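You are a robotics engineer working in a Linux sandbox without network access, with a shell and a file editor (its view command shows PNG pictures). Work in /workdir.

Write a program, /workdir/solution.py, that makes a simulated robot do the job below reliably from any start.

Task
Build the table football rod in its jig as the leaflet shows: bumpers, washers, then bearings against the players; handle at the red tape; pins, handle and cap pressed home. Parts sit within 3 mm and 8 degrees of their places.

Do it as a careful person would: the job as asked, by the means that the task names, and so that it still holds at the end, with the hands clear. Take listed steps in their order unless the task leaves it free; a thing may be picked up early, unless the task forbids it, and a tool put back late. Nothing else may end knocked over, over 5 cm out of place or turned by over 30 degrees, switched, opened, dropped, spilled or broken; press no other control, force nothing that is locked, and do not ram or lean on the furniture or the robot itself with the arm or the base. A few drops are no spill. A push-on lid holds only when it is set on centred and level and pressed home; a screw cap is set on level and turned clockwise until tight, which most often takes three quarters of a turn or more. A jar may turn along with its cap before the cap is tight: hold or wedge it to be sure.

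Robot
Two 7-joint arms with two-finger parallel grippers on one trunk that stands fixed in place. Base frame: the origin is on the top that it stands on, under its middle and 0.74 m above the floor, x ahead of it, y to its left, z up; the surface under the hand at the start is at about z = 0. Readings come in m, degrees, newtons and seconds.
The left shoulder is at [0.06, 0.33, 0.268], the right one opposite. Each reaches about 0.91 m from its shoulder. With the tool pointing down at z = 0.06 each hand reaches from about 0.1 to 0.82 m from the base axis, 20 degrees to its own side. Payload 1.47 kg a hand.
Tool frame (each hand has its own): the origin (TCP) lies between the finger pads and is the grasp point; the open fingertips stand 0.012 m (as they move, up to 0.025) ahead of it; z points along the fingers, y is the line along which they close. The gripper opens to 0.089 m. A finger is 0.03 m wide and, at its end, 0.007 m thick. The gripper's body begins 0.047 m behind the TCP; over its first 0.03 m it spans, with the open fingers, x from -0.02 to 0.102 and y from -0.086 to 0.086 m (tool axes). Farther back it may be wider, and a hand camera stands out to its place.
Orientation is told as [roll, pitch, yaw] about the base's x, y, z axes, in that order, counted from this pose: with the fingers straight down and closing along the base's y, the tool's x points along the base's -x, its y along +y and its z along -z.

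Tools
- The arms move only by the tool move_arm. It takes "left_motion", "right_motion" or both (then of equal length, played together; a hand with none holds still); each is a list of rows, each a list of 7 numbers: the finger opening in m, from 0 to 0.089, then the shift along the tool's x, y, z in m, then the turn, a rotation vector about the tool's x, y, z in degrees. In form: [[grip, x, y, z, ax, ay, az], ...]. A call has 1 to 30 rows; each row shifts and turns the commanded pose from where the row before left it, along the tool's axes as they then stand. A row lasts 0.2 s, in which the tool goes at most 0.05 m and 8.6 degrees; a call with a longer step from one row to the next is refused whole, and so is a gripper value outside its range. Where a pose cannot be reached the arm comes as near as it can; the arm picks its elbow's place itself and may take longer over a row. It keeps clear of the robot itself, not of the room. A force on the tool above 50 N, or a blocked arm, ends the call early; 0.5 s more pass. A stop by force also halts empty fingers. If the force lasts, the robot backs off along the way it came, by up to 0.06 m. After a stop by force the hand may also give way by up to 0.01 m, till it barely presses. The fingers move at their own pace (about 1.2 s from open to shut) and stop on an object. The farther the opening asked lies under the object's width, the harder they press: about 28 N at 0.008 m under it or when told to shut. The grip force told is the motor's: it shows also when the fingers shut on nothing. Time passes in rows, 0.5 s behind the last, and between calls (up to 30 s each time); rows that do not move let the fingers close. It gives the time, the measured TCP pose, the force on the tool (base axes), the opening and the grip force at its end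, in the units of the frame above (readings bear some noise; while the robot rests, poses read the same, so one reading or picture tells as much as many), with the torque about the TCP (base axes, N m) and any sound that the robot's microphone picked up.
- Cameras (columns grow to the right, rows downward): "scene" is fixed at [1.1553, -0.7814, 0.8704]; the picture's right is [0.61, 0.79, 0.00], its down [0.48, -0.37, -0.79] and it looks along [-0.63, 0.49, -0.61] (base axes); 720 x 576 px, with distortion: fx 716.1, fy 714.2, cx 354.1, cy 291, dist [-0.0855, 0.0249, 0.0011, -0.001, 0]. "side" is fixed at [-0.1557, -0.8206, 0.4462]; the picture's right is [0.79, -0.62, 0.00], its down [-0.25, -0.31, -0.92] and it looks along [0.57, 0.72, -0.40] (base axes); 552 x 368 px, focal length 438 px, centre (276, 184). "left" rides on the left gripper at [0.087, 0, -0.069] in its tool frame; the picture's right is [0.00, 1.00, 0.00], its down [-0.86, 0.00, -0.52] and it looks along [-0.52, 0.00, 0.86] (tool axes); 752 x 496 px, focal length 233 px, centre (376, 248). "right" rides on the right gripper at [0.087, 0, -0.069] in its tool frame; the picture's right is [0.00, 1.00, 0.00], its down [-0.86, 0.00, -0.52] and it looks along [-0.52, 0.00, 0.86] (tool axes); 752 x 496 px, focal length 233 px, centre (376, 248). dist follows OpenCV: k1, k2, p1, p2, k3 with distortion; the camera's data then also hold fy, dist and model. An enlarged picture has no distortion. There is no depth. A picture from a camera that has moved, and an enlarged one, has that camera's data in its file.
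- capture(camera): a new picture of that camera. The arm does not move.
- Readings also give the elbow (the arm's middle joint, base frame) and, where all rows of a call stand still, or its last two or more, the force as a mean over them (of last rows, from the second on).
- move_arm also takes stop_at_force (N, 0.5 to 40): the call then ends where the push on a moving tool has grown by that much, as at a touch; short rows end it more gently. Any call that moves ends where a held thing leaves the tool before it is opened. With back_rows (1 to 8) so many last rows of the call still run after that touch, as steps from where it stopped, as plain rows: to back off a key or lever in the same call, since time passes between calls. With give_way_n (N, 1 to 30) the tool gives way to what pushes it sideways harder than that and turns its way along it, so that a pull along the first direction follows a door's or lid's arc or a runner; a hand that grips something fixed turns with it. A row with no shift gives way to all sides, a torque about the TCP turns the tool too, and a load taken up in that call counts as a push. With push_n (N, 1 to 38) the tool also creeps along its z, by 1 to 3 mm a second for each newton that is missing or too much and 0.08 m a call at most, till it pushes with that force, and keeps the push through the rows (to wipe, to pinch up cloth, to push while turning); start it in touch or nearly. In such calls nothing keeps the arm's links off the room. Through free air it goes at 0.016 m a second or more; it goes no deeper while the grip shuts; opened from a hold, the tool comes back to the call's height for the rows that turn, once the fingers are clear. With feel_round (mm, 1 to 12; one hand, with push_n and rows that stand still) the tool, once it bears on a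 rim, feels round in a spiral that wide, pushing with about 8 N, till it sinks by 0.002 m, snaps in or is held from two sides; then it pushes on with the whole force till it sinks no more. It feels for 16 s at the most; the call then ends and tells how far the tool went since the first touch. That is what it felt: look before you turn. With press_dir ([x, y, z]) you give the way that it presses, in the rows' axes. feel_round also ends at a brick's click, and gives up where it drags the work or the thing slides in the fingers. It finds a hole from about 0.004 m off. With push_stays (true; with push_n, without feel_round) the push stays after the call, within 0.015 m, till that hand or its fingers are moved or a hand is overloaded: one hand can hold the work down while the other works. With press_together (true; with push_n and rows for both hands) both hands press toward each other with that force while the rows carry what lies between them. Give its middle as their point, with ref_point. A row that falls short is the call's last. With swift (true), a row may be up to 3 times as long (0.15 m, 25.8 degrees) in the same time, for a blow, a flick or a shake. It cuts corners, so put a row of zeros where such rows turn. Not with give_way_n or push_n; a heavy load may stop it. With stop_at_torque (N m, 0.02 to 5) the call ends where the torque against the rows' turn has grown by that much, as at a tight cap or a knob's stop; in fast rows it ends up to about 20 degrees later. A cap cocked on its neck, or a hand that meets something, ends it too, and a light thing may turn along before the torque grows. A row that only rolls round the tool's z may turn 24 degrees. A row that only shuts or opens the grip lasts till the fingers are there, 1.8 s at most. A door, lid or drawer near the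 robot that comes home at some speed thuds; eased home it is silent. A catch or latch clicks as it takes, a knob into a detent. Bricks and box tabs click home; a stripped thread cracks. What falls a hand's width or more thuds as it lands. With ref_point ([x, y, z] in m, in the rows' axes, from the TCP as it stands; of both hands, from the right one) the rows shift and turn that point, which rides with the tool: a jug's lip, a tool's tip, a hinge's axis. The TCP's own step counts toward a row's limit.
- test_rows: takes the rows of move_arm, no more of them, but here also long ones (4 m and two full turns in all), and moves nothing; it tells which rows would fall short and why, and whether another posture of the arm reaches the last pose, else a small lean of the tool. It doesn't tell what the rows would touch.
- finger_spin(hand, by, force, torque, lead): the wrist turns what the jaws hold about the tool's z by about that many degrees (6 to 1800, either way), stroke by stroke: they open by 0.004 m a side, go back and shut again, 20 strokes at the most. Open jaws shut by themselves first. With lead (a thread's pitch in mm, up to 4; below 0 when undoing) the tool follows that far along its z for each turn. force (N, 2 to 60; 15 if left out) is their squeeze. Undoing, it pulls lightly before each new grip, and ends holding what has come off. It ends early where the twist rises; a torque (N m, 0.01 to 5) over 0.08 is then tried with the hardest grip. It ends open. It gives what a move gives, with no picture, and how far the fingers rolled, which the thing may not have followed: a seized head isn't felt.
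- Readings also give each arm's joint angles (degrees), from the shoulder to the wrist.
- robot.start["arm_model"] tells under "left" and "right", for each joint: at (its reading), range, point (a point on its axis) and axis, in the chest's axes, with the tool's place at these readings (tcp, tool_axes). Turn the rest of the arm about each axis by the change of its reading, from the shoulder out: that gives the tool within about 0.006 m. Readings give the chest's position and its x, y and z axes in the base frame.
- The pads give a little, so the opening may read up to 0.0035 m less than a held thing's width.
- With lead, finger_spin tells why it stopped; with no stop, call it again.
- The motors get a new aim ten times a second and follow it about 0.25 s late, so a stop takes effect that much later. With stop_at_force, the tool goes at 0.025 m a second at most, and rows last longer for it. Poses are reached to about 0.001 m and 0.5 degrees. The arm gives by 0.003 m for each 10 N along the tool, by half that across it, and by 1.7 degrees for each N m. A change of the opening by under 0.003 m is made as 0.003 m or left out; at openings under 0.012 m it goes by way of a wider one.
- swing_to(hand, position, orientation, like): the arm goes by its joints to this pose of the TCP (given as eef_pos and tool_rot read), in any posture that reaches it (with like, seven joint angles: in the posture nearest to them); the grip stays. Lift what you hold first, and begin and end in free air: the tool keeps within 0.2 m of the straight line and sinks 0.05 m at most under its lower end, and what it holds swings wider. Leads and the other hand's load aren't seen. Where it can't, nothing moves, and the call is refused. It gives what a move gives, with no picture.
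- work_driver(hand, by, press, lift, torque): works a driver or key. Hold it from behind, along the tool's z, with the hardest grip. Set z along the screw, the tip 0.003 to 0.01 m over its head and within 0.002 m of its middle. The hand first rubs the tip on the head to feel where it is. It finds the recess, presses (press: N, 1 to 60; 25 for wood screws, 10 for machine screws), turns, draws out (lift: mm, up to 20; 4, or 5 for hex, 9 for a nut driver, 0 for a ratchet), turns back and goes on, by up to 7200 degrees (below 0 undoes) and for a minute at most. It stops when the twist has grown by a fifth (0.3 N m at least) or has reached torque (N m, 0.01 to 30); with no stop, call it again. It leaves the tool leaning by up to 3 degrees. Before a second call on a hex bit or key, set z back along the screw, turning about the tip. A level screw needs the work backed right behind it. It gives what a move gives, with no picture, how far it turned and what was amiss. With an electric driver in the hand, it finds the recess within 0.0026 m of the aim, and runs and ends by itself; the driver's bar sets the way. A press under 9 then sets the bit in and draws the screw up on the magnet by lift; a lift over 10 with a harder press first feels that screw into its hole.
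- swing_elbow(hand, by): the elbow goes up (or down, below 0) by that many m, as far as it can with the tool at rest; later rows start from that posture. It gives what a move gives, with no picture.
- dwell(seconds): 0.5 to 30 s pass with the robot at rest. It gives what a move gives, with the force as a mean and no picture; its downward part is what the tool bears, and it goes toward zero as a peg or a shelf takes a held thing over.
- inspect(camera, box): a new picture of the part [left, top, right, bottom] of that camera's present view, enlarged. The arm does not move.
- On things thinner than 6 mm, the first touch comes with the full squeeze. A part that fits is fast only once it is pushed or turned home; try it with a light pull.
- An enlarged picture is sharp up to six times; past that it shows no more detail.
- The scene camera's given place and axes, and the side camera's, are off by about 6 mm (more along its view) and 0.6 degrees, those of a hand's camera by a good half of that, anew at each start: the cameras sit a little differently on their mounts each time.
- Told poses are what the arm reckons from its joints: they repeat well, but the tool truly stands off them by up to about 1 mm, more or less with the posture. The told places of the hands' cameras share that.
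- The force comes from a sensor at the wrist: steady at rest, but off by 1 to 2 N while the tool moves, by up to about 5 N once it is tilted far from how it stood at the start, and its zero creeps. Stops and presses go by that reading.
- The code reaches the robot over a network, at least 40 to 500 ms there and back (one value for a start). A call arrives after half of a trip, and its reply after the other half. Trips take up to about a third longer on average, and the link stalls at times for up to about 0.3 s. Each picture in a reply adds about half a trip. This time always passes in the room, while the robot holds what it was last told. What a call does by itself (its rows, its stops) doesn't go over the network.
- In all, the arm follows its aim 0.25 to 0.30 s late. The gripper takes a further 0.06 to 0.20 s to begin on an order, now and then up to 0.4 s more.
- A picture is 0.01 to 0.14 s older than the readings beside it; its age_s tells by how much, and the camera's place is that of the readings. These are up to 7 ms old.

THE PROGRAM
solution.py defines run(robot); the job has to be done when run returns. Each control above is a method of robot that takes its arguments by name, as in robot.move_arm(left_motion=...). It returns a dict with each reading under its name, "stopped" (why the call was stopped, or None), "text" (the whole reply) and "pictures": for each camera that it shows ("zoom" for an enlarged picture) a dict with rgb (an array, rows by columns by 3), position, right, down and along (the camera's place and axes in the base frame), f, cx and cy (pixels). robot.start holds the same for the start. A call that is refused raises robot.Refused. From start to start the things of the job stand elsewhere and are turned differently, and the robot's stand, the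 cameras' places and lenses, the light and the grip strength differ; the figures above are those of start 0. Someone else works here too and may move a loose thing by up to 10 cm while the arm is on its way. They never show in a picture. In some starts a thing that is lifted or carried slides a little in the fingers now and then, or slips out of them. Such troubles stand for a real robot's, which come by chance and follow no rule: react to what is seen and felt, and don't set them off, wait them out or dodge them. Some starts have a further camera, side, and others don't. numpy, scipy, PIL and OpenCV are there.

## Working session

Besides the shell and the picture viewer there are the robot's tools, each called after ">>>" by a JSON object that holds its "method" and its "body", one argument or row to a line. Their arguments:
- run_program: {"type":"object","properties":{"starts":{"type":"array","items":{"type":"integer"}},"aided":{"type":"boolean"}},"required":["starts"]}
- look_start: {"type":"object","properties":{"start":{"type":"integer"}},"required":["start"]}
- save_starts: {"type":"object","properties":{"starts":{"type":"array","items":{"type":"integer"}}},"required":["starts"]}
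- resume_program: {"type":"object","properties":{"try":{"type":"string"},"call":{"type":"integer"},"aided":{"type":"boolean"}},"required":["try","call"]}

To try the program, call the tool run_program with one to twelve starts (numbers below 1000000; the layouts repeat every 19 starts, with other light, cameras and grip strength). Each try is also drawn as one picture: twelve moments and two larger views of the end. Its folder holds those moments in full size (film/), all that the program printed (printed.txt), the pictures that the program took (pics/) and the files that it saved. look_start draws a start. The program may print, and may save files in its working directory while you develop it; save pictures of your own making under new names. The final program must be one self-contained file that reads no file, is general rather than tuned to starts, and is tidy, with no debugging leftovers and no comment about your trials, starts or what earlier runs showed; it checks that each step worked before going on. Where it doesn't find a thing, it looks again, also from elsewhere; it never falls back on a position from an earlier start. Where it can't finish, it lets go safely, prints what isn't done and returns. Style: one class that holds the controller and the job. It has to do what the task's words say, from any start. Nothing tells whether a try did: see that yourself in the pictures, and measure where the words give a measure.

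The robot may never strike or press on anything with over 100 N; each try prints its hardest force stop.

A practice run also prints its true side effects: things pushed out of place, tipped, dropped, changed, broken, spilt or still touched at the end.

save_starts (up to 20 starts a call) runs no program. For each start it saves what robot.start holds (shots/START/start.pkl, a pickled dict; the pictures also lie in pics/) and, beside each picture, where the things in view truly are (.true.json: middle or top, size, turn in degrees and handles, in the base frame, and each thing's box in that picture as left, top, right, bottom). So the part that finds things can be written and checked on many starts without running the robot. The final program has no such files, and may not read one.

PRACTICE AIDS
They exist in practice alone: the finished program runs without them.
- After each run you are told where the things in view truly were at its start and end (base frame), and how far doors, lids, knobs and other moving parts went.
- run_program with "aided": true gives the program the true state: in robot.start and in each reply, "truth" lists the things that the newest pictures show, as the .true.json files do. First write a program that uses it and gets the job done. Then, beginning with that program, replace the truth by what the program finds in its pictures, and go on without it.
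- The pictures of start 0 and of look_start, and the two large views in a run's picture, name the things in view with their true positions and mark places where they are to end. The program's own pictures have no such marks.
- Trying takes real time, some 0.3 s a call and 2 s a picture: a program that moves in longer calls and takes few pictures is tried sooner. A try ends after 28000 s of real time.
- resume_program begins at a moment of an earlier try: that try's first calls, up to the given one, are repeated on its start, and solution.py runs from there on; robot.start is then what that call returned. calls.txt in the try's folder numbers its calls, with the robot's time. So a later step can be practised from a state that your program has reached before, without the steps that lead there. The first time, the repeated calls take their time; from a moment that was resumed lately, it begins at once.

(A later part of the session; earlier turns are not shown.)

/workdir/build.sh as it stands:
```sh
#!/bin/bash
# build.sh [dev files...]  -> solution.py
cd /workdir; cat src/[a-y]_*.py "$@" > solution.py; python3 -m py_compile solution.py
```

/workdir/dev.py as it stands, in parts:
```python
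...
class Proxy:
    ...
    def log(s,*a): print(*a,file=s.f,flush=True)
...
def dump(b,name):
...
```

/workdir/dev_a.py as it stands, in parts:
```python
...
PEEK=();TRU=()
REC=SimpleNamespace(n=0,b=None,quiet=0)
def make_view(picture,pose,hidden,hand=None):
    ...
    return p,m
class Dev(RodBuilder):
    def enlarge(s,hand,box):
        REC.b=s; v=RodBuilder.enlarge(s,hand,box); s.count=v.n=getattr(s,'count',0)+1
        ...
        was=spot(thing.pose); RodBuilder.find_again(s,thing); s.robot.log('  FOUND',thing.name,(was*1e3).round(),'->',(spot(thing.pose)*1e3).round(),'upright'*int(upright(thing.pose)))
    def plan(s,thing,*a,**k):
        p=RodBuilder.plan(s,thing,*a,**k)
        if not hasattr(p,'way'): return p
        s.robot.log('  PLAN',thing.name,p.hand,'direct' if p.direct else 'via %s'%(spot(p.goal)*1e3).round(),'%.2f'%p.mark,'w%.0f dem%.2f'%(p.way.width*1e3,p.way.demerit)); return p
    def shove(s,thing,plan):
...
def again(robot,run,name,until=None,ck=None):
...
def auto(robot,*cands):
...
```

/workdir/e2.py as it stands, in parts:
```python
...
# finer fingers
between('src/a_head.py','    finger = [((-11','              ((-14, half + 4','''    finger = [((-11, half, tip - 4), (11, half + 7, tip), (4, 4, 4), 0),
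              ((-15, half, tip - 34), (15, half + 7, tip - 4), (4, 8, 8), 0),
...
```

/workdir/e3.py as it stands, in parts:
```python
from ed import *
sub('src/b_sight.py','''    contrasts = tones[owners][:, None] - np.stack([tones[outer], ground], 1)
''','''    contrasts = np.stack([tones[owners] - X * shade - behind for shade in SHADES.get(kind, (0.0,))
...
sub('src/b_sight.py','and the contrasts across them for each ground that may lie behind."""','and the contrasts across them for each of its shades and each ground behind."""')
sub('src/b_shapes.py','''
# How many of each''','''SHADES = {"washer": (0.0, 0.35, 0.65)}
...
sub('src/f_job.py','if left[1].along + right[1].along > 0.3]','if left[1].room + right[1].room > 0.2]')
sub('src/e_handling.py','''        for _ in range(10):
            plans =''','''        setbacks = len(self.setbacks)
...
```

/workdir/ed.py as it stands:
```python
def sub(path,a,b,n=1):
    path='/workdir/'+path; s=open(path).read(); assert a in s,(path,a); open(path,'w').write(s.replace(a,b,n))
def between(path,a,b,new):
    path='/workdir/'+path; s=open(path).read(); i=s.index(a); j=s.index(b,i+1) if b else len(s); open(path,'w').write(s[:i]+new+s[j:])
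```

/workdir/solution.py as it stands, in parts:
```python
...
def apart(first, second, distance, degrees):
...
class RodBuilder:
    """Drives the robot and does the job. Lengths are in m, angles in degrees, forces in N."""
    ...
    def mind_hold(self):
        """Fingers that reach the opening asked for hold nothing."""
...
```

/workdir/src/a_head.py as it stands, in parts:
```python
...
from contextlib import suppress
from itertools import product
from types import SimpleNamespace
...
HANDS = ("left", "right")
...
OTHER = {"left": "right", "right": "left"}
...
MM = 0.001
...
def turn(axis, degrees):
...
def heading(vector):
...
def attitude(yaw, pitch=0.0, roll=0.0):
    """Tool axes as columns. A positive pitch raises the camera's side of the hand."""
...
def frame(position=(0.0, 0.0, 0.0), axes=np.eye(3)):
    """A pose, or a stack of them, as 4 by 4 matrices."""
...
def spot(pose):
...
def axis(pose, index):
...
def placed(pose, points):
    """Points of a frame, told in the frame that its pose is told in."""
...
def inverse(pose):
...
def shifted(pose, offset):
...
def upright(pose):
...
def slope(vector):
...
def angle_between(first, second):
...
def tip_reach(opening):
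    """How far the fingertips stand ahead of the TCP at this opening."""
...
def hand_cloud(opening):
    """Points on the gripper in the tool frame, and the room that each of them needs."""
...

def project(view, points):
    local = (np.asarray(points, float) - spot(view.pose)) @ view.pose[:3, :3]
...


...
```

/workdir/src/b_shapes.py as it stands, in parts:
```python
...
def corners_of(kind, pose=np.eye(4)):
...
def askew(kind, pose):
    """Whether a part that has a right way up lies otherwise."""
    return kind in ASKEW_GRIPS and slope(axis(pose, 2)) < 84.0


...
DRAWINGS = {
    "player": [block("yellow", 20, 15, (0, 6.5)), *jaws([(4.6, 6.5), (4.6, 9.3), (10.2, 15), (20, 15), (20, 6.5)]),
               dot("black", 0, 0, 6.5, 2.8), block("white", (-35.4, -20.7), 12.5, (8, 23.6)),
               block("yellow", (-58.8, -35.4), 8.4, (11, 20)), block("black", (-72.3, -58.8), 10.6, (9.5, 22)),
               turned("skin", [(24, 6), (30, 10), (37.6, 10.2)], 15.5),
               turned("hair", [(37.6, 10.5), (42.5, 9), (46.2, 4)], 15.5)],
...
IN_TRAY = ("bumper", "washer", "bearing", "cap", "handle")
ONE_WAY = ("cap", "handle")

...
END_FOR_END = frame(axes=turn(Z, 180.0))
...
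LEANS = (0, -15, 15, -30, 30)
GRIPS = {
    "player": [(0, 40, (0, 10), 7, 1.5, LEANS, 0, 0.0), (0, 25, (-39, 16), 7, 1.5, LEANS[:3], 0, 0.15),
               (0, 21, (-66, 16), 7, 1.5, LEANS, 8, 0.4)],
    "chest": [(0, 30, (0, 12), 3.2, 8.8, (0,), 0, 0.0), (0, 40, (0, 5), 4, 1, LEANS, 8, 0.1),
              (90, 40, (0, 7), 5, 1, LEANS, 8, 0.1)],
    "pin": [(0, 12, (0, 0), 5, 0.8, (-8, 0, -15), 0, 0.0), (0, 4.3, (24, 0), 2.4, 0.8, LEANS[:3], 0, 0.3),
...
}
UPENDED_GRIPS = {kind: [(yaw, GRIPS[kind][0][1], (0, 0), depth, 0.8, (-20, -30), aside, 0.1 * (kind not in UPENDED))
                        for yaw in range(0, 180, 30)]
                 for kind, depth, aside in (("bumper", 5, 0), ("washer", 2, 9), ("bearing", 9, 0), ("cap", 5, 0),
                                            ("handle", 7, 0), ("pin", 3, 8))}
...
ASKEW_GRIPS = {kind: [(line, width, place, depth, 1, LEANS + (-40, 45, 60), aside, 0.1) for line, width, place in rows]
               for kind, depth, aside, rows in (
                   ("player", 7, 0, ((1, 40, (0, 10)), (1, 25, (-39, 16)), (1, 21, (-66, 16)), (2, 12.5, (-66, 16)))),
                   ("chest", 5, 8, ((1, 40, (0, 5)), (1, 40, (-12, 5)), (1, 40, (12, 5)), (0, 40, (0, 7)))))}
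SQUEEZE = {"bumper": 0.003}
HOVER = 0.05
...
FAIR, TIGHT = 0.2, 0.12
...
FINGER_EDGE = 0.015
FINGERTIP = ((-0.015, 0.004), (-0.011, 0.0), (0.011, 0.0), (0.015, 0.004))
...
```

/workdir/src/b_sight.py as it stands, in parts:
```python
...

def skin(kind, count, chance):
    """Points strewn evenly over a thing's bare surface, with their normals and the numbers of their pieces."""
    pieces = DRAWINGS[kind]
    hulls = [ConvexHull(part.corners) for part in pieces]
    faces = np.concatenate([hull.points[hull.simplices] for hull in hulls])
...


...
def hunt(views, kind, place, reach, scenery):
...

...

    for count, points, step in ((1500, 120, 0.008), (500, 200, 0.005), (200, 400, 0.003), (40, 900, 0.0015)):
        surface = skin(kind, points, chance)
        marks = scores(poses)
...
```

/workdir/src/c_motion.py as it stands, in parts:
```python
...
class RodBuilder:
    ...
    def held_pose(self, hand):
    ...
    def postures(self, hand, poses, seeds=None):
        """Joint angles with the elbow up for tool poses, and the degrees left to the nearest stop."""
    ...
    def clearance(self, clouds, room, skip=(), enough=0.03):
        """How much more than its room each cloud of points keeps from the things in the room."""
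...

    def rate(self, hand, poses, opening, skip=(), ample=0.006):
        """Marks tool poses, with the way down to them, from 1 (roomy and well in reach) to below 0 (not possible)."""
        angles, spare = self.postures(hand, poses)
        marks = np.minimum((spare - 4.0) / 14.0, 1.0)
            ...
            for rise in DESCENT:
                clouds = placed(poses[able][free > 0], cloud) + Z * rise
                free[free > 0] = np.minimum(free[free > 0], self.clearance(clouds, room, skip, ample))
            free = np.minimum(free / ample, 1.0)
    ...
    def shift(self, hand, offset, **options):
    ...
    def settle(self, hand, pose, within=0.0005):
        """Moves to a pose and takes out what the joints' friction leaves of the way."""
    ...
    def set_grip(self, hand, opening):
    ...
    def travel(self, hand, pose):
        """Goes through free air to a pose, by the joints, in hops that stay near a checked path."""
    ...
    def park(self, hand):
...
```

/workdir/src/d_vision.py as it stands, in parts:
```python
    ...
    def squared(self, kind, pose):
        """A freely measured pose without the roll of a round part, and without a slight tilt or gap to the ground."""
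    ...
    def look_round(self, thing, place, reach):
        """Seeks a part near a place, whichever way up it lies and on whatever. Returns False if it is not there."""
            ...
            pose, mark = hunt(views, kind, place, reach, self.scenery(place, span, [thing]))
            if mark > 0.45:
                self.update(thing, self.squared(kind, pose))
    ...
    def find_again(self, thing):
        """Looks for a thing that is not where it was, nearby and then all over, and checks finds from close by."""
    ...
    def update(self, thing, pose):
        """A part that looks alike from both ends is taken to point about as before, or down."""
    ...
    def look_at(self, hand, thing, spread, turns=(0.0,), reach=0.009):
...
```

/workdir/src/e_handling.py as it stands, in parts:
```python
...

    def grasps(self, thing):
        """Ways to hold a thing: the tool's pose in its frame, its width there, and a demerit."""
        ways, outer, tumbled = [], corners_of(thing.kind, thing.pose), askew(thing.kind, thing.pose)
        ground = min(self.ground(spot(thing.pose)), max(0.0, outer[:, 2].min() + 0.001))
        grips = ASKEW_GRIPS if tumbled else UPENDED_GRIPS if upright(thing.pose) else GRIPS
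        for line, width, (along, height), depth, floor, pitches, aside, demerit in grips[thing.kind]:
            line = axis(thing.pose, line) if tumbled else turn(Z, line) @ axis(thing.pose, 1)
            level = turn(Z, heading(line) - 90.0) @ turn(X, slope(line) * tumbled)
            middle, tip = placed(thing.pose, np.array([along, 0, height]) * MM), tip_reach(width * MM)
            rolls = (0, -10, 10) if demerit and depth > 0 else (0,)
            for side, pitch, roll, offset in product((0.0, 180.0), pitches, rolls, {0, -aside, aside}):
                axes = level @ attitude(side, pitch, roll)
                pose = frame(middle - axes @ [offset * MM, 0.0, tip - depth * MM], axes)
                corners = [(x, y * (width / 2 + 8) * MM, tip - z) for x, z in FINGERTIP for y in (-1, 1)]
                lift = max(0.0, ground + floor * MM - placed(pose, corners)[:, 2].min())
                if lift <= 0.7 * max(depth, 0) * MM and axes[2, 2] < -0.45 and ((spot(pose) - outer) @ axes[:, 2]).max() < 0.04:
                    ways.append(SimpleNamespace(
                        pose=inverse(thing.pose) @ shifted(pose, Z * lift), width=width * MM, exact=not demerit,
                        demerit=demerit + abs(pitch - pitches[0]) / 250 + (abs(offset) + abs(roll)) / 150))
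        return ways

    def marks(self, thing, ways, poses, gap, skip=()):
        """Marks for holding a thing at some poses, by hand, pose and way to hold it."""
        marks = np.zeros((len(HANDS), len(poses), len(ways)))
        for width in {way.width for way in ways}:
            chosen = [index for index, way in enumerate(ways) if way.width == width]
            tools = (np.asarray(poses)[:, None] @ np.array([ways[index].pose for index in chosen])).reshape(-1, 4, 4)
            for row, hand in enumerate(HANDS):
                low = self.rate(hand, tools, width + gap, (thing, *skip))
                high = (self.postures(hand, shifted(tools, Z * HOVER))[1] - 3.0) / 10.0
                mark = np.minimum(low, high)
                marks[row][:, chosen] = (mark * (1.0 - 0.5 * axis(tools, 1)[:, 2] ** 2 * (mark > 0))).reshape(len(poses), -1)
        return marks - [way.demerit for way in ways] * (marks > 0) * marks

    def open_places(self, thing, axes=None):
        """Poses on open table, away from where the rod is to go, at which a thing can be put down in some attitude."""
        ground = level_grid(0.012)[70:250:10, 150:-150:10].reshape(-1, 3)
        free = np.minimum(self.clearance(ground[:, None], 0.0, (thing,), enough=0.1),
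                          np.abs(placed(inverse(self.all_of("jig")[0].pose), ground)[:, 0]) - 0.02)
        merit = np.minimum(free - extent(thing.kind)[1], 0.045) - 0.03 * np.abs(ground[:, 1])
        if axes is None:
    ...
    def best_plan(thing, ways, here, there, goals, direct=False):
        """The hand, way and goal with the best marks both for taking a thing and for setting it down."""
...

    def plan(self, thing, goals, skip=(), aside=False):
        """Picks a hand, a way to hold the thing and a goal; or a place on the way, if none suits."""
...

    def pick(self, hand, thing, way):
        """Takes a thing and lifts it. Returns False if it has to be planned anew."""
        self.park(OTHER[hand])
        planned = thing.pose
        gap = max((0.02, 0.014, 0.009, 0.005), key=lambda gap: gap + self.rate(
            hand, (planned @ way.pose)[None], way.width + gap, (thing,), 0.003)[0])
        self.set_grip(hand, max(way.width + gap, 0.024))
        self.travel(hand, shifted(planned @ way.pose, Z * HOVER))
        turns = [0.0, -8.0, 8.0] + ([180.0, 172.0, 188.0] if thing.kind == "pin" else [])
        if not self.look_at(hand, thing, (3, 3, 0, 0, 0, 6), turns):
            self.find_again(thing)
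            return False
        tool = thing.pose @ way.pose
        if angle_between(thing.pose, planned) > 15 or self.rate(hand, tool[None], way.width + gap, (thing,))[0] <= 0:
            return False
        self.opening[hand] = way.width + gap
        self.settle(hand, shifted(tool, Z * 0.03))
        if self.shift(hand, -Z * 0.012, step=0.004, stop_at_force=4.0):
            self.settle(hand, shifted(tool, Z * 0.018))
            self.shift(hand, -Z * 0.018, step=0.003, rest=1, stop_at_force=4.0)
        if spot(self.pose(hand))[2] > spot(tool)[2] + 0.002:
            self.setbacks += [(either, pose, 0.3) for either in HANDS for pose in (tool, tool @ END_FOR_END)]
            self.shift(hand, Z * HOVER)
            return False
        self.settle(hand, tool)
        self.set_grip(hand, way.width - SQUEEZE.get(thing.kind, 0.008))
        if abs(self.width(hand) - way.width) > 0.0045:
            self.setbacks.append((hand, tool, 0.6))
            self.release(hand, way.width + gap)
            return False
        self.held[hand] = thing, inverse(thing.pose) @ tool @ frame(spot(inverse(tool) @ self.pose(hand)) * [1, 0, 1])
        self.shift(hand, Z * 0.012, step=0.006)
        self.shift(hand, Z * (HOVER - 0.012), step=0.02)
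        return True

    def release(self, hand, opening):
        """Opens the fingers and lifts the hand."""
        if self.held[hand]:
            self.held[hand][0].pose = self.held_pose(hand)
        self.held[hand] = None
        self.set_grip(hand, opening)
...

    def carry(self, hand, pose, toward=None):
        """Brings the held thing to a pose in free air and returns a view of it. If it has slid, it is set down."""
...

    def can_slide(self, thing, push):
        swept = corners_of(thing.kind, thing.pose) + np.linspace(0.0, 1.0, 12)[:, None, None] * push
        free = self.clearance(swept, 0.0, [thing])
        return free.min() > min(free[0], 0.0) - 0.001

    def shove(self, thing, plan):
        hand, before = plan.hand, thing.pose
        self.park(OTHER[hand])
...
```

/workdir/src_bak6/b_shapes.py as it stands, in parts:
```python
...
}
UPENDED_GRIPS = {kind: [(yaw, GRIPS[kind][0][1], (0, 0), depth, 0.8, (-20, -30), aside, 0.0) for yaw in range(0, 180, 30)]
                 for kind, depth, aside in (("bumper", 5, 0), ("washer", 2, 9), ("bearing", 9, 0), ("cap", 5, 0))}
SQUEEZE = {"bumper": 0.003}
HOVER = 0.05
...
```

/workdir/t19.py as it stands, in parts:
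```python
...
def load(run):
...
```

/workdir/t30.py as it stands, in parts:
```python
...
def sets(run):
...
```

```bash
cd /workdir && python3 - <<'EOF'
from ed import *
between('src/b_shapes.py','UPENDED_GRIPS = ','SQUEEZE','''UPENDED_GRIPS = {kind: [(yaw, GRIPS[kind][0][1], (0, 0), depth, 0.8, (-20, -30), aside, 0.0) for yaw in range(0, 180, 30)]
                 for kind, depth, aside in (("bumper", 5, 0), ("washer", 2, 9), ("bearing", 9, 0), ("cap", 5, 0))}
''')
sub('src/b_shapes.py','return kind in ASKEW_GRIPS and','return kind in HALVES and')
sub('src/b_shapes.py','ONE_WAY = ','HALVES = ("player", "chest")\nONE_WAY = ')
sub('src/b_sight.py','''def skin(kind, count, chance):
    """Points strewn evenly over a thing's bare surface, with their normals and the numbers of their pieces."""
    pieces = DRAWINGS[kind]
''','''@lru_cache(maxsize=None)
def skin(kind, count):
    """Points strewn evenly over a thing's bare surface, with their normals and the numbers of their pieces."""
    pieces, chance = DRAWINGS[kind], np.random.default_rng(0)
''')
sub('src/b_sight.py','skin(kind, points, chance)','skin(kind, points)')
sub('src/a_head.py','from itertools import product','from functools import lru_cache\nfrom itertools import product')
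sub('src/a_head.py','def project(view','''def lowest_tip(pose, opening):
    """The height of the lowest corner of the fingertips."""
    corners = [(x, y * (opening / 2 + 0.008), tip_reach(opening) - z) for x, z in FINGERTIP for y in (-1, 1)]
    return placed(pose, corners)[:, 2].min()


def project(view''')
sub('src/c_motion.py','''skip=(), ample=0.006):
        """Marks tool poses, with the way down to them, from 1 (roomy and well in reach) to below 0 (not possible)."""
''','''skip=(), ample=0.006, slanted=False):
        """Marks tool poses from 1 (roomy and well in reach) to below 0 (not possible), with the way to them,
        which is straight down or else along the fingers."""
''')
sub('src/c_motion.py','''                clouds = placed(poses[able][free > 0], cloud) + Z * rise
''','''                left = poses[able][free > 0]
                clouds = placed(left @ frame(-Z * rise) if slanted else shifted(left, Z * rise), cloud)
''')
between('src/e_handling.py','    def grasps(','    def open_places','''    def grasps(self, thing):
        """Ways to hold a part that lies as usual with nothing over it: the tool's pose in its frame, its width
        there, and a demerit."""
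        if askew(thing.kind, thing.pose) or not self.can_slide(thing, Z * HOVER):
            return []
        ways, level = [], turn(Z, heading(axis(thing.pose, 1)) - 90.0)
        ground = min(self.ground(spot(thing.pose)), max(0.0, corners_of(thing.kind, thing.pose)[:, 2].min() + 0.001))
        grips = UPENDED_GRIPS if upright(thing.pose) else GRIPS
        for yaw, width, (along, height), depth, floor, pitches, aside, demerit in grips.get(thing.kind, ()):
            middle = spot(thing.pose) + (axis(thing.pose, 0) * along + Z * height) * MM
            rolls = (0, -10, 10) if demerit and depth > 0 else (0,)
            for side, pitch, roll, offset in product((0.0, 180.0), pitches, rolls, {0, -aside, aside}):
                axes = level @ attitude(yaw + side, pitch, roll)
                pose = frame(middle - axes @ [offset * MM, 0.0, tip_reach(width * MM) - depth * MM], axes)
                lift = max(0.0, ground + floor * MM - lowest_tip(pose, width * MM))
                if lift <= 0.7 * max(depth, 0) * MM:
                    ways.append(SimpleNamespace(
                        pose=inverse(thing.pose) @ shifted(pose, Z * lift), width=width * MM, exact=not demerit, slanted=False,
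                        demerit=demerit + abs(pitch - pitches[0]) / 250 + (abs(offset) + abs(roll)) / 150))
        return ways

    def pinches(self, thing):
        """Ways to pinch any part anywhere between two opposite sides, going in and out along the fingers."""
        ways, points = [], placed(thing.pose, skin(thing.kind, 6000)[0])
        middle, lines = points.mean(0), thing.pose[:3, :3].T
        if thing.kind not in HALVES and upright(thing.pose):
            lines = turn(Z, np.arange(0.0, 180.0, 30.0)) @ X
        for line, side, pitch in product(lines, (0.0, 180.0), LEANS + (-40, 45, 60)):
            axes = turn(Z, heading(line) - 90.0) @ turn(X, slope(line)) @ attitude(side, pitch)
            if abs(slope(line)) > 35.0 or not self.can_slide(thing, -axes[:, 2] * HOVER):
                continue
            local = (points - middle) @ axes
            for offset in np.arange(local[:, 0].min() - 0.003, local[:, 0].max() + 0.004, 0.005):
                beside, found = local[np.abs(local[:, 0] - offset) < FINGER_EDGE], []
                for tip in beside[:, 2].min() + np.arange(0.004, 0.03, 0.003):
                    between = beside[beside[:, 2] < tip]
                    faces = between[:, 1].min(), between[:, 1].max()
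                    inner = between[(np.abs(between[:, 0] - offset) < 0.009) & (between[:, 2] < tip - 0.002)]
                    pads = [inner[np.abs(inner[:, 1] - face) < 0.00015][:, ::2] for face in faces]
                    width = round(faces[1] - faces[0], 3)
                    pose = frame(middle + axes @ [offset, np.mean(faces), tip - tip_reach(width)], axes)
                    if (min(map(len, pads)) > 5 and np.linalg.norm(pads[0].mean(0) - pads[1].mean(0)) < 0.004
                            and width < 0.06 and tip - local[:, 2].min() < 0.06 and lowest_tip(pose, width) > 0.0008):
                        x, z = pads[0].mean(0)
                        found.append(SimpleNamespace(pose=inverse(thing.pose) @ pose, width=width, slanted=True, demerit=(
                            0.1 + abs(pitch) / 400 + abs(x - offset) / 0.05 + 0.3 * max(0.0, 1.0 - (tip - z) / 0.006))))
                ways += found[:3:2]
        return ways

    def marks(self, thing, ways, poses, gap, skip=(), slanted=False):
        """Marks for holding a thing at some poses, by hand, pose and way to hold it."""
        marks = np.zeros((len(HANDS), len(poses), len(ways)))
        for width in {way.width for way in ways}:
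            chosen = [index for index, way in enumerate(ways) if way.width == width]
            tools = (np.asarray(poses)[:, None] @ np.array([ways[index].pose for index in chosen])).reshape(-1, 4, 4)
            for row, hand in enumerate(HANDS):
                low = self.rate(hand, tools, width + gap, (thing, *skip), slanted=slanted)
                high = (self.postures(hand, shifted(tools, Z * HOVER))[1] - 3.0) / 10.0
                mark = np.minimum(low, high)
                marks[row][:, chosen] = (mark * (1.0 - 0.5 * axis(tools, 1)[:, 2] ** 2 * (mark > 0))).reshape(len(poses), -1)
        return marks - [way.demerit for way in ways] * (marks > 0) * marks

''')
between('src/e_handling.py','    def plan(self','    def pick','''    def plan_usual(self, thing, goals, skip, aside):
        """Picks a hand, a way to hold the thing and a goal; or a place on the way, if none suits."""
        ways = self.grasps(thing)
        exact = [way for way in ways if way.exact]
        if not exact:
            return SimpleNamespace(thing=thing, direct=False, mark=0.0)
        there = self.marks(thing, exact, goals, 0.004, skip)
        direct = self.best_plan(thing, exact, self.marks(thing, exact, [thing.pose], 0.005), there, goals, True)
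        if direct.mark > 0.5 and not aside:
            return direct
        here = self.marks(thing, ways, [thing.pose], 0.005)
        places = self.open_places(thing)
        onward = np.minimum(self.marks(thing, exact, places, 0.012), there.max(1, keepdims=True)).max((0, 2))
        chosen = np.argsort(-here.max((0, 1)))[:8]
        ways = [ways[index] for index in chosen]
        down = np.minimum(self.marks(thing, ways, places, 0.008), onward[:, None])
        staged = self.best_plan(thing, ways, here[:, :, chosen], down, places)
        return staged if aside or direct.mark <= 0 or staged.mark > 1.3 * direct.mark + 0.15 else direct

    def plan(self, thing, goals, skip=(), aside=False):
        """A part that cannot be taken as usual is pinched and laid on open table. One that has tumbled too far for
        that is set down so that it topples the right way, or stands nearer to it."""
        best = self.plan_usual(thing, goals, skip, aside)
        if best.mark > TIGHT:
            return best
        ways = self.pinches(thing)
        here = self.marks(thing, ways, [thing.pose], 0.005, slanted=True)
        tilts = [tilt for tilt in (45, 60, 75, 90) if tilt < 75.0 - slope(axis(thing.pose, 2)) and thing.kind in HALVES]
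        for axes in [None] + [turn(about, tilt) for tilt in tilts for about in (Y, -Y, X, -X)]:
            places = self.open_places(thing, axes)
            tools = [(shifted(places[0], Z * 0.001) @ way.pose, way.width) for way in ways]
            merits = [lowest_tip(*tool) > 0 and placed(tool[0], hand_cloud(0.05)[0])[:, 2].min() > -0.003 for tool in tools]
            merits = np.maximum(here.max((0, 1)), 0.0) * merits
            chosen = np.argsort(-merits)[:min(10, np.count_nonzero(merits))]
            if len(chosen):
                some = [ways[index] for index in chosen]
                plan = self.best_plan(thing, some, here[:, :, chosen], self.marks(thing, some, places, 0.008), places)
                best = max(best, plan, key=lambda plan: plan.mark)
            if best.mark > min(FAIR, 0.7 * here.max(initial=0.0)):
                break
        return best

''')
between('src/e_handling.py','    def pick(','    def carry','''    def pick(self, hand, thing, way):
        """Takes a thing and lifts it. Returns False if it has to be planned anew."""
        def mark(gap, ample=0.006):
            return self.rate(hand, (thing.pose @ way.pose)[None], way.width + gap, (thing,), ample, way.slanted)[0]

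        self.park(OTHER[hand])
        planned = thing.pose
        up = -axis(planned @ way.pose, 2) if way.slanted else Z
        gap = max((0.02, 0.014, 0.009, 0.005), key=lambda gap: gap + mark(gap, 0.003))
        self.set_grip(hand, max(way.width + gap, 0.024))
        self.travel(hand, shifted(planned @ way.pose, up * HOVER))
        turns = [0.0, -8.0, 8.0] + ([180.0, 172.0, 188.0] if thing.kind == "pin" else [])
        if not self.look_at(hand, thing, (3, 3, 0, 0, 0, 6), turns):
            self.find_again(thing)
            return False
        tool = thing.pose @ way.pose
        if angle_between(thing.pose, planned) > 15 or mark(gap) <= 0:
            return False
        self.opening[hand] = way.width + gap
        self.settle(hand, shifted(tool, up * 0.03))
        if self.shift(hand, -up * 0.012, step=0.004, stop_at_force=4.0):
            self.settle(hand, shifted(tool, up * 0.018))
            self.shift(hand, -up * 0.018, step=0.003, rest=1, stop_at_force=4.0)
        if (spot(self.pose(hand)) - spot(tool)) @ up > 0.002:
            self.setbacks += [(either, pose, 0.3) for either in HANDS for pose in (tool, tool @ END_FOR_END)]
            self.shift(hand, up * HOVER)
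            return False
        self.settle(hand, tool)
        self.set_grip(hand, way.width - SQUEEZE.get(thing.kind, 0.008))
        if abs(self.width(hand) - way.width) > 0.0045:
            self.setbacks.append((hand, tool, 0.6))
            self.release(hand, way.width + gap, up)
            return False
        self.held[hand] = thing, inverse(thing.pose) @ tool @ frame(spot(inverse(tool) @ self.pose(hand)) * [1, 0, 1])
        self.shift(hand, up * 0.012, step=0.006)
        self.shift(hand, up * (HOVER - 0.012), step=0.02)
        return True

    def release(self, hand, opening, up=Z):
        """Opens the fingers and lifts the hand as far as it will go."""
        if self.held[hand]:
            self.held[hand][0].pose = self.held_pose(hand)
        self.held[hand] = None
        self.set_grip(hand, opening)
        with suppress(Blocked):
            self.shift(hand, up * 0.015, step=0.008)
            self.shift(hand, up * (HOVER - 0.015))

''')
between('src/e_handling.py','    def can_slide(','    def shove','''    def can_slide(self, thing, push):
        """Whether a thing can be moved so without running into another."""
        swept = placed(thing.pose, skin(thing.kind, 400)[0]) + np.linspace(0.0, 1.0, 12)[:, None, None] * push
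        free = self.clearance(swept, 0.0, [thing])
        return free.min() > min(free[0], 0.0) - 0.0015

''')
EOF
python3 t31.py 073 074
```

```text
player 2 [ 268.8 -149.7   37.7] x0 z-89 ways 0 -> False 0.44 6.9s left w40 pitch -30 90 goal x60 z30 [489. 295.  58.]
player 2 [488.9 295.4   0. ] x0 z90 ways 118 -> True 0.95 0.3s left w40 pitch 0 0 goal x0 z90 [310. -70.  30.]
player 1 [263.8 -72.5  19.6] x22 z68 ways 0 -> False 0.75 0.8s left w40 pitch 30 52 goal x0 z90 [427. 251.   0.]
player 1 [426.5 251.3   0. ] x0 z90 ways 118 -> True 0.95 0.3s left w40 pitch 0 0 goal x0 z90 [310. -70.  30.]
player 3 [280.  -12.9  12. ] x0 z90 ways 118 -> False 0.94 3.4s left w25 pitch 0 0 goal x0 z90 [451. 307.   0.]
player 3 [451.3 306.5   0. ] x0 z90 ways 118 -> True 0.95 0.3s left w40 pitch 0 0 goal x0 z90 [310. -70.  30.]
chest 1 [ 322.5 -319.6   14.1] x-0 z-89 ways 0 -> False 0.00 1.0s 
chest 2 [309.2 -80.1  46. ] x-0 z90 ways 182 -> True 0.48 3.8s right w30 pitch -0 0 goal x0 z90 [310. 100.  46.]
chest 3 [374.2 229.    0. ] x0 z90 ways 38 -> True 1.20 0.2s left w30 pitch 0 0 goal x0 z90 [310. 100.  46.]
pin 1 [ 379.4 -161.6    6.5] x-8 z82 ways 820 -> False 0.18 10.1s left w8 pitch 32 32 goal x-8 z82 [140. -14.   6.]
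pin 1 [140.  -14.4   6.5] x-8 z82 ways 820 -> True 1.13 1.0s left w12 pitch -15 67 goal x-90 z0 [310. 100.  88.]
washer 2 [ 377.7 -263.2   24.6] x0 z90 ways 10 -> False 0.67 8.8s left w5 pitch -15 -15 goal x0 z90 [440.   0.  14.]
washer 2 [440.    0.   14.5] x0 z90 ways 10 -> True 1.13 0.4s right w29 pitch 15 15 goal x0 z90 [310. 377.  46.]
bumper 1 [ 324.2 -151.9   25. ] x0 z90 ways 0 -> False 0.38 2.2s left w26 pitch -30 -30 goal x0 z90 [ 140. -160.   13.]
bumper 1 [ 140. -160.   13.] x0 z90 ways 10 -> True 0.75 0.4s right w26 pitch 30 30 goal x0 z90 [310. 385.  46.]
cap 1 [ 281.7 -238.5   65.7] x-0 z90 ways 10 -> True 0.82 0.4s right w22 pitch 15 15 goal x0 z90 [310. 385.  46.]
```

```bash
cd /workdir && cat > t32.py <<'EOF'
from t30 import *
run='074'
b,th,last,views,tr=next(sets(run))
pose,mark=pickle.load(open(f'/tmp/h_{run}_{th.name}.pkl','rb')); th.fitted=False; b.update(th,b.squared(th.kind,pose))
ways=b.pinches(th); here=b.marks(th,ways,[th.pose],.005,slanted=True)[:,0]
import collections; D=collections.defaultdict(list)
for w,m in zip(ways,here.T):
    T=th.pose@w.pose; D[(round(heading(axis(T,1))),round(np.degrees(np.arctan2(axis(T,0)[2],-axis(T,2)[2]))))].append(m.max())
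for k in D: print(k,len(D[k]),np.round(max(D[k]),2))
print([(t.name,(spot(t.pose)*1e3).round()) for t in b.things if np.linalg.norm(spot(t.pose)-spot(th.pose))<.2])
b.shove=lambda t,p: print('shove',p.push,p.mark,p.hand)
print(b.free(th))
EOF
python3 t32.py
```

```text
(-65, -40) 13 -0.75
(-65, 60) 9 -9.3
(115, 45) 13 -0.1
(115, 60) 9 -0.19
(25, 60) 6 -0.99
[('tray 1', array([ 439., -387.,    0.])), ('player 2', array([ 309., -240.,   30.])), ('chest 1', array([ 323., -320.,   14.])), ('pin block 1', array([ 410., -144.,    0.])), ('rest 2', array([ 188., -359.,    0.])), ('bearing 1', array([ 473., -365.,   26.])), ('bearing 2', array([ 405., -365.,   26.])), ('handle 1', array([ 404., -462.,   21.])), ('bumper 1', array([ 473., -269.,   19.])), ('bumper 2', array([ 405., -269.,   19.])), ('washer 1', array([ 473., -318.,   20.])), ('washer 2', array([ 405., -318.,   20.])), ('cap 1', array([ 473., -438.,   17.])), ('pin 2', array([ 362., -324.,    6.]))]
False
```

```bash
cd /workdir && cat > dev_d.py <<'EOF'
# dev: lets go of parts on their way, to practise the recovery
RNG=np.random.default_rng(int(time.time())); DROP={}
_carry,_glide,_round,_plan=Dev.carry,Dev.glide,Dev.look_round,Dev.plan
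def _drop(s,hand):
    s.due=None; th=s.held[hand][0]; s.robot.log('  DROP',th.name,(spot(s.held_pose(hand))*1e3).round()); s.set_grip(hand,s.width(hand)+.014); s.mind_hold()
def carry(s,hand,pose,toward=None):
    th=s.held[hand][0]
    if DROP.get(th.kind,0)>0 and apart(pose,s.held_pose(hand),.01,10):
        DROP[th.kind]-=1; s.due=int(RNG.integers(2,9)); off=np.append(RNG.uniform(-1,1,2)*[.012,.03],0)
        try: s.travel(hand,shifted(pose,off)@s.held[hand][1])
        except Blocked: pass
        _drop(s,hand)
    return _carry(s,hand,pose,toward)
def glide(s,hand,pose,angles):
    r=_glide(s,hand,pose,angles)
    if getattr(s,'due',None):
        s.due-=1
        if not s.due: _drop(s,hand)
    return r
Dev.carry,Dev.glide=carry,glide
EOF
python3 - <<'EOF'
from ed import *
sub('dev_a.py',"    def plan(s,thing,*a,**k):","""    def look_round(s,thing,place,reach):
        REC.quiet=1; n=getattr(s,'count',0); r=RodBuilder.look_round(s,thing,place,reach); REC.quiet=0
        s.robot.log('  ROUND',thing.name,(place*1e3).round(),reach,'v%d-%d'%(n+1,s.count),r,'m%.2f'%REC.mark,*([(spot(thing.pose)*1e3).round(1),'h%.0f x%.0f z%.0f'%(heading(axis(thing.pose,0)),slope(axis(thing.pose,0)),slope(axis(thing.pose,2)))] if r else []))
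        dump(s,'ck_round%d'%s.count); return r
    def plan(s,thing,*a,**k):""")
sub('dev_a.py',"class Dev(","""_hunt=hunt
def hunt(*a):
    r=_hunt(*a); REC.mark=r[1]; return r
class Dev(""")
sub('dev_a.py',"'w%.0f dem%.2f'%(p.way.width*1e3,p.way.demerit))","'w%.0f dem%.2f'%(p.way.width*1e3,p.way.demerit),'pinch'*p.way.slanted,'tilt%.0f'%(90-slope(axis(p.goal,2))))")
sub('dev_a.py',"b=None,quiet=0)","b=None,quiet=0,mark=0)")
EOF
cat > dev_t.py <<'EOF'
def run(robot):
    DROP.update(player=4,chest=5)
    c=auto(robot,('057_start282','player_1'),('057_start282','chest_1'),('057_start271','player_1'),('057_start271','chest_1'))
    again(robot,c[0],c[1],until='pin 1')
EOF
./build.sh dev.py dev_a.py dev_d.py dev_t.py && python3 -m pyflakes solution.py 2>/dev/null | head
```

```text
(no output)
```

>>> {"method": "resume_program", "body": {
  "try": "057_start282",
  "call": 86
}}

```text
start 282: the program ran to its end; ended at 1690 s after 925 calls; force stops 0; side effects: none; picture: runs/075_start282/film.png
truly, at the start (base frame, m): football player middle [0.412, 0.203, 0.013], turned 90.0 degrees; player chest middle [0.295, 0.187, 0.007], turned -29.0 degrees; football player middle [0.401, 0.28, 0.013], turned -97.0 degrees; player chest middle [0.414, -0.025, 0.007], turned 17.0 degrees; football player middle [0.406, 0.356, 0.013], turned -94.0 degrees; player chest middle [0.528, 0.197, 0.007], turned -154.0 degrees; player rod middle [0.188, -0.07, 0.022], turned 90.0 degrees; rod bumper middle [0.405, -0.27, 0.019], turned 90.0 degrees; rod bumper middle [0.473, -0.27, 0.019], turned 90.0 degrees; rod washer middle [0.405, -0.318, 0.021], turned 90.0 degrees; rod washer middle [0.473, -0.318, 0.021], turned 90.0 degrees; rod bearing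 middle [0.405, -0.366, 0.025], turned -126.0 degrees; rod bearing middle [0.473, -0.366, 0.025], turned -126.0 degrees; end cap middle [0.473, -0.439, 0.017], turned -90.0 degrees; push pin middle [0.383, -0.109, 0.004], turned 88.0 degrees; push pin middle [0.418, 0.039, 0.004], turned 138.0 degrees
truly, at the end (base frame, m): football player middle [0.296, -0.07, 0.043], turned -90.0 degrees; player chest middle [0.31, -0.07, 0.053], turned -90.0 degrees; football player middle [0.297, 0.1, 0.043], turned -90.0 degrees; player chest middle [0.311, 0.099, 0.053], turned 90.0 degrees; football player middle [0.295, -0.24, 0.043], turned -90.0 degrees; player chest middle [0.31, -0.239, 0.053], turned -90.0 degrees; player rod middle [0.31, -0.07, 0.045], turned 180.0 degrees; rod bumper middle [0.405, -0.27, 0.019], turned 90.0 degrees; rod bumper middle [0.473, -0.27, 0.019], turned 90.0 degrees; rod washer middle [0.405, -0.318, 0.021], turned 90.0 degrees; rod washer middle [0.473, -0.318, 0.021], turned 90.0 degrees; rod bearing middle [0.405, -0.366, 0.025], turned -126.0 degrees; rod bearing middle [0.473, -0.366, 0.025], turned -126.0 degrees; end cap middle [0.473, -0.439, 0.017], turned -90.0 degrees; push pin middle [0.383, -0.109, 0.004], turned 88.0 degrees; push pin middle [0.446, 0.049, 0.005], turned -147.0 degrees
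player 1 Lost
player 1 Lost
player 1 Lost
player 1 Lost
chest 1 Lost
chest 1 Lost
chest 2 Lost
chest 2 Lost
chest 2 Lost
```

```bash
cd /workdir; grep -E "DROP|ROUND|FOUND|PLAN|STEP|SHOVE|SLID" runs/075*/log.txt | cut -c1-150 | awk '/PLAN/{if(/pinch/||/via/)print;next}1' | head -70
```

```text
  DROP player 2 [ 304. -211.   80.]
STEP player 1 Lost
  ROUND player 2 [ 304. -211.    0.] 0.08 v24-27 True m0.56 [ 283.3 -137.5   12. ] h2 x0 z90
  FOUND player 2 [ 304. -211.   79.] -> [ 283. -137.   12.] 
  DROP player 2 [ 311. -264.   80.]
STEP player 1 Lost
  ROUND player 2 [ 311. -264.    0.] 0.08 v29-32 True m0.70 [ 311.  -330.6   25.6] h16 x1 z-89
  FOUND player 2 [ 311. -264.   80.] -> [ 311. -331.   26.] 
  PLAN player 2 right via [158.   0.  58.] 0.28 w40 dem0.39 pinch tilt60
  DROP player 1 [ 405. -108.   83.]
STEP player 1 Lost
  ROUND player 1 [ 404. -108.    0.] 0.08 v34-37 True m0.62 [ 451.1 -150.2   25.6] h-90 x1 z-89
  FOUND player 1 [ 404. -108.   82.] -> [ 451. -150.   26.] 
  PLAN player 1 left via [420. 235.  34.] 0.67 w21 dem0.41 pinch tilt60
  PLAN player 2 right via [420. 222.  58.] 0.29 w40 dem0.39 pinch tilt60
  DROP player 3 [438. 193.  78.]
STEP player 1 Lost
  ROUND player 3 [438. 193.   0.] 0.08 v39-42 True m0.64 [445.  183.5   0. ] h-5 x0 z90
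  FOUND player 3 [438. 193.  78.] -> [445. 184.   0.] 
  PLAN player 1 left via [480. 315.  34.] 0.67 w21 dem0.41 pinch tilt60
  PLAN player 2 right via [465. 311.  58.] 0.64 w40 dem0.39 pinch tilt60
STEP player 1 True snaps 0
  PLAN player 1 left via [442. 304.  34.] 0.67 w21 dem0.41 pinch tilt60
  PLAN player 2 right via [440. 282.  58.] 0.35 w40 dem0.39 pinch tilt60
  ROUND player 1 [444. 303.   0.] 0.08 v48-51 True m0.65 [448.4 306.    0. ] h-117 x-0 z90
  FOUND player 1 [444. 303.  34.] -> [448. 306.   0.] 
  PLAN player 2 right via [158.   0.  58.] 0.27 w40 dem0.39 pinch tilt60
STEP player 2 True snaps 0
  PLAN player 2 right via [440. 282.  58.] 0.35 w40 dem0.39 pinch tilt60
  ROUND player 2 [440. 283.   0.] 0.08 v57-60 True m0.65 [439.4 259.4   0. ] h-91 x-0 z90
  FOUND player 2 [440. 283.  58.] -> [439. 259.   0.] 
  ROUND player 2 [439. 259.   0.] 0.08 v62-65 True m0.67 [497.6 303.8   0. ] h-106 x-0 z90
  FOUND player 2 [439. 259.   0.] -> [498. 304.   0.] 
STEP player 3 True snaps 0
STEP room at the ends True snaps 0
STEP room for the rod True snaps 0
STEP rod True snaps 0
  DROP chest 1 [ 304. -232.   96.]
STEP chest 1 Lost
  ROUND chest 1 [ 304. -232.    0.] 0.08 v76-79 True m0.57 [ 309.9 -225.4   45.6] h-1 x0 z90
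  FOUND chest 1 [ 304. -232.   95.] -> [ 310. -225.   46.] 
  DROP chest 1 [ 320. -242.   96.]
STEP chest 1 Lost
  ROUND chest 1 [ 320. -242.    0.] 0.08 v81-84 True m0.66 [ 309.4 -230.8   46.2] h-1 x0 z90
  FOUND chest 1 [ 320. -242.   96.] -> [ 309. -231.   46.] 
STEP chest 1 True snaps 0
  DROP chest 2 [306. -42.  96.]
STEP chest 2 Lost
  ROUND chest 2 [306. -42.   0.] 0.08 v89-92 False m0.08
  ROUND chest 2 [443.  67.  10.] 0.03 v95-98 True m0.83 [442.2  66.1   0. ] h6 x0 z90
  FOUND chest 2 [306. -42.  96.] -> [442.  66.   0.] 
  DROP chest 3 [316. -55.  96.]
STEP chest 2 Lost
  ROUND chest 3 [316. -55.   0.] 0.08 v100-103 True m0.65 [310.3 -54.8  46.2] h0 x-0 z90
  FOUND chest 3 [316. -55.  96.] -> [310. -55.  46.] 
  DROP chest 3 [299. -75.  95.]
STEP chest 2 Lost
  ROUND chest 3 [299. -75.   0.] 0.08 v105-108 True m0.46 [310.6 -74.1  45.6] h-0 x0 z90
  FOUND chest 3 [299. -75.  95.] -> [311. -74.  46.] 
STEP chest 2 True snaps 0
STEP chest 3 True snaps 0
```

```bash
cd /workdir && grep -l "STEP rod Lost" runs/*/log.txt; grep -h "STEP .* Lost" runs/0[56]*/log.txt | sort | uniq -c | cut -c1-60; sed -i 's/if mark > 0.45:/if mark > 0.38:/' src/d_vision.py; grep CHECKPOINT runs/057_start271/log.txt | cut -d' ' -f2,3 | tr '\n' ' '; cat > dev_t.py <<'EOF'
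def run(robot):
    DROP.update(pin=5,bumper=2,washer=3,bearing=2,cap=1,handle=1)
    c=auto(robot,('057_start282','pin_1'),('057_start271','pin_1'),('057_start282','bumpers'),('057_start271','bumpers'),('066_start285','bumpers'))
    again(robot,c[0],c[1])
EOF
./build.sh dev.py dev_a.py dev_d.py dev_t.py
```

```text
      4 STEP bearings Lost
      3 STEP chest 1 Lost
      2 STEP handle and cap Lost
      2 STEP pin 1 Lost
      2 STEP pin 3 Lost
      1 STEP player 2 Lost
      1 STEP player 3 Lost
      1 STEP washers Lost
ck_room_for_the_players 64 ck_player_1 132 ck_player_2 157 ck_player_3 192 ck_room_at_the_ends 298 ck_room_for_the_rod 298 ck_rod 298 ck_chest_1 416 ck_chest_2 537 ck_chest_3 596 ck_pin_1 648 ck_pin_2 722 ck_pin_3 783 ck_bumpers 921 ck_washers 1043 ck_bearings 1152 ck_handle_and_cap 1281 ck_last_look 1421 end 1434 
```

>>> {"method": "resume_program", "body": {
  "try": "057_start282",
  "call": 388
}}

```text
start 282: the program ran to its end; ended at 2623 s after 1101 calls; force stops 0; side effects: none; picture: runs/076_start282/film.png
truly, at the start (base frame, m): football player middle [0.412, 0.203, 0.013], turned 90.0 degrees; player chest middle [0.295, 0.187, 0.007], turned -29.0 degrees; football player middle [0.401, 0.28, 0.013], turned -97.0 degrees; player chest middle [0.414, -0.025, 0.007], turned 17.0 degrees; football player middle [0.406, 0.356, 0.013], turned -94.0 degrees; player chest middle [0.528, 0.197, 0.007], turned -154.0 degrees; player rod middle [0.188, -0.07, 0.022], turned 90.0 degrees; rod bumper middle [0.405, -0.27, 0.019], turned 90.0 degrees; rod bumper middle [0.473, -0.27, 0.019], turned 90.0 degrees; rod washer middle [0.405, -0.318, 0.021], turned 90.0 degrees; rod washer middle [0.473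, -0.318, 0.021], turned 90.0 degrees; rod bearing middle [0.405, -0.366, 0.025], turned -126.0 degrees; rod bearing middle [0.473, -0.366, 0.025], turned -126.0 degrees; end cap middle [0.473, -0.439, 0.017], turned -90.0 degrees; push pin middle [0.383, -0.109, 0.004], turned 88.0 degrees; push pin middle [0.418, 0.039, 0.004], turned 138.0 degrees
truly, at the end (base frame, m): football player middle [0.296, -0.071, 0.043], turned -90.0 degrees; player chest middle [0.309, 0.1, 0.053], turned -90.0 degrees; football player middle [0.296, -0.241, 0.043], turned -90.0 degrees; player chest middle [0.31, -0.071, 0.053], turned 90.0 degrees; football player middle [0.296, 0.1, 0.043], turned -90.0 degrees; player chest middle [0.31, -0.241, 0.053], turned -90.0 degrees; player rod middle [0.309, -0.071, 0.045], turned 0.0 degrees; rod bumper middle [0.405, -0.27, 0.019], turned 90.0 degrees; rod bumper middle [0.273, -0.719, 0.011], turned -150.0 degrees; rod washer middle [0.405, -0.318, 0.021], turned 90.0 degrees; rod washer middle [0.473, -0.318, 0.021], turned 90.0 degrees; rod bearing middle [0.405, -0.366, 0.025], turned -126.0 degrees; rod bearing middle [0.473, -0.366, 0.025], turned -126.0 degrees; end cap middle [0.473, -0.439, 0.017], turned -90.0 degrees; push pin middle [0.31, -0.071, 0.052], turned 15.0 degrees; push pin middle [0.31, -0.241, 0.051], turned 14.0 degrees
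pin 1 Lost
pin 1 Lost
pin 1 Lost
pin 1 Lost
pin 1 Lost
bumpers Lost
Stopped: the bumper was not found again. Not done: bumpers, washers, bearings, handle and cap, last look
```

```bash
cd /workdir; grep -E "DROP|ROUND|FOUND|PLAN|STEP|SHOVE|SLID|DETECT" runs/076*/log.txt | cut -c1-170 | awk '/PLAN/{if(/pinch/||/via/)print;next}1' | head -70
```

```text
  PLAN pin 2 left via [133. -12.   6.] 0.72 w8 dem0.37  tilt8
  PLAN pin 3 left via [140. -14.   6.] 0.26 w8 dem0.47  tilt8
  ROUND pin 1 [428.  30.   0.] 0.08 v51-54 True m0.58 [500.4  67.6   6.4] h-133 x-8 z82
  FOUND pin 1 [428.  30.   6.] -> [500.  68.   6.] 
  PLAN pin 1 right via [140. -14.   6.] 0.37 w8 dem0.65  tilt8
  PLAN pin 2 left via [133. -12.   6.] 0.72 w8 dem0.37  tilt8
  PLAN pin 3 left via [140. -14.   6.] 0.26 w8 dem0.47  tilt8
  INHAND pin SLID [-3.   0.2  2.8] 12.5
  PLAN pin 1 right via [426.   0.   6.] 0.37 w8 dem0.65  tilt8
  PLAN pin 3 left via [426. -20.   6.] 0.26 w8 dem0.47  tilt8
  DROP pin 2 [ 305. -216.  133.]
STEP pin 1 Lost
  ROUND pin 2 [ 305. -216.    0.] 0.08 v59-62 True m0.65 [ 233.2 -295.2    6.6] h131 x-8 z82
  FOUND pin 2 [ 305. -216.  133.] -> [ 233. -295.    7.] 
  PLAN pin 1 right via [140. -14.   6.] 0.37 w8 dem0.65  tilt8
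  PLAN pin 2 right via [140. -14.   6.] 0.29 w8 dem0.51  tilt8
  PLAN pin 3 left via [140. -14.   6.] 0.26 w8 dem0.47  tilt8
  PLAN pin 2 right via [426.   0.   6.] 0.29 w8 dem0.51  tilt8
  PLAN pin 3 left via [426.   0.   6.] 0.26 w8 dem0.47  tilt8
  DROP pin 1 [ 187. -152.   81.]
STEP pin 1 Lost
  ROUND pin 1 [ 187. -152.    0.] 0.08 v67-70 False m0.06
  DETECT pin [([234, -295, 6], 129, 0.79), ([170, -179, 6], 71, 0.64)]
  ROUND pin 1 [ 234. -295.    6.] 0.03 v73-76 False m0.01
  FOUND pin 1 [ 187. -152.   81.] -> [ 233. -295.    6.] 
  PLAN pin 3 left via [140. -14.   6.] 0.26 w8 dem0.47  tilt8
  INHAND pin SLID [-4.  -0.2  4. ] 4.8
  DROP pin 3 [ 299. -263.  133.]
STEP pin 1 Lost
  ROUND pin 3 [ 299. -263.    0.] 0.08 v81-84 True m0.50 [ 359.2 -316.    31.7] h118 x-43 z47
  FOUND pin 3 [ 299. -263.  133.] -> [ 359. -316.   32.] 
  ROUND pin 3 [ 359. -316.    0.] 0.08 v86-89 False m0.25
  DETECT pin [([366, -323, 6], 125, 0.56)]
  ROUND pin 3 [ 366. -323.    6.] 0.03 v92-95 True m0.58 [ 366.1 -323.     7.1] h124 x-9 z81
  FOUND pin 3 [ 359. -316.   32.] -> [ 366. -323.    7.] 
  PLAN pin 3 right via [133. -12.   6.] 0.39 w8 dem0.30  tilt8
  INHAND pin SLID [-1.5  0.1  3.6] 21.6
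  DROP pin 3 [ 303. -212.  133.]
STEP pin 1 Lost
  ROUND pin 3 [ 303. -212.    0.] 0.08 v100-103 True m0.48 [ 255.5 -213.7   35.7] h-177 x-76 z14
  FOUND pin 3 [ 303. -212.  133.] -> [ 256. -214.   36.] upright
  ROUND pin 3 [ 256. -214.    0.] 0.08 v104-107 True m0.60 [ 250.2 -214.1   18.6] h6 x-8 z82
  FOUND pin 3 [ 256. -214.   36.] -> [ 250. -214.   19.] 
  PLAN pin 3 left via [133. -12.   6.] 0.76 w8 dem0.37  tilt8
  INHAND pin SLID [-2.1  0.   3.3] 23.9
  DROP pin 3 [ 180. -168.   74.]
STEP pin 1 Lost
  ROUND pin 3 [ 181. -168.    0.] 0.08 v112-115 True m0.67 [ 169.8 -178.3    6.5] h70 x-8 z82
  FOUND pin 3 [ 181. -168.   74.] -> [ 170. -178.    6.] 
  PLAN pin 3 left via [147. -12.   6.] 1.20 w12 dem0.00  tilt8
  PLAN pin 3 left via [440. -14.   6.] 0.80 w12 dem0.33  tilt8
STEP pin 1 True snaps 1
  ROUND pin 1 [ 233. -295.    0.] 0.08 v123-126 False m0.02
  DETECT pin [([138, -156, 6], -10, 0.82), ([172, -164, 6], 164, 0.61)]
  ROUND pin 1 [ 138. -156.    6.] 0.03 v129-132 True m0.66 [ 138.1 -156.2    6.4] h-11 x-8 z82
  FOUND pin 1 [ 233. -295.    6.] -> [ 138. -156.    6.] 
  PLAN pin 1 left via [428.  -7.   6.] 0.78 w12 dem0.34  tilt8
  PLAN pin 2 right via [140. -14.   6.] 0.29 w8 dem0.51  tilt8
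  PLAN pin 2 right via [140. -14.   6.] 0.29 w8 dem0.51  tilt8
STEP pin 2 True snaps 2
  PLAN pin 2 right via [140. -14.   6.] 0.29 w8 dem0.51  tilt8
  INHAND pin SLID [ 1.6 -0.1  0.8] 17.2
STEP pin 3 True snaps 3
  DROP bumper 1 [ 306. -545.   95.]
STEP bumpers Lost
  ROUND bumper 1 [ 306. -545.    0.] 0.08 v146-149 False m0.28
  DETECT bumper [([236, -678, 13], 0, 0.33)]
  DETECT bumper []
  DETECT bumper [([516, -305, 13], 0, 0.32)]
  DETECT bumper []
```

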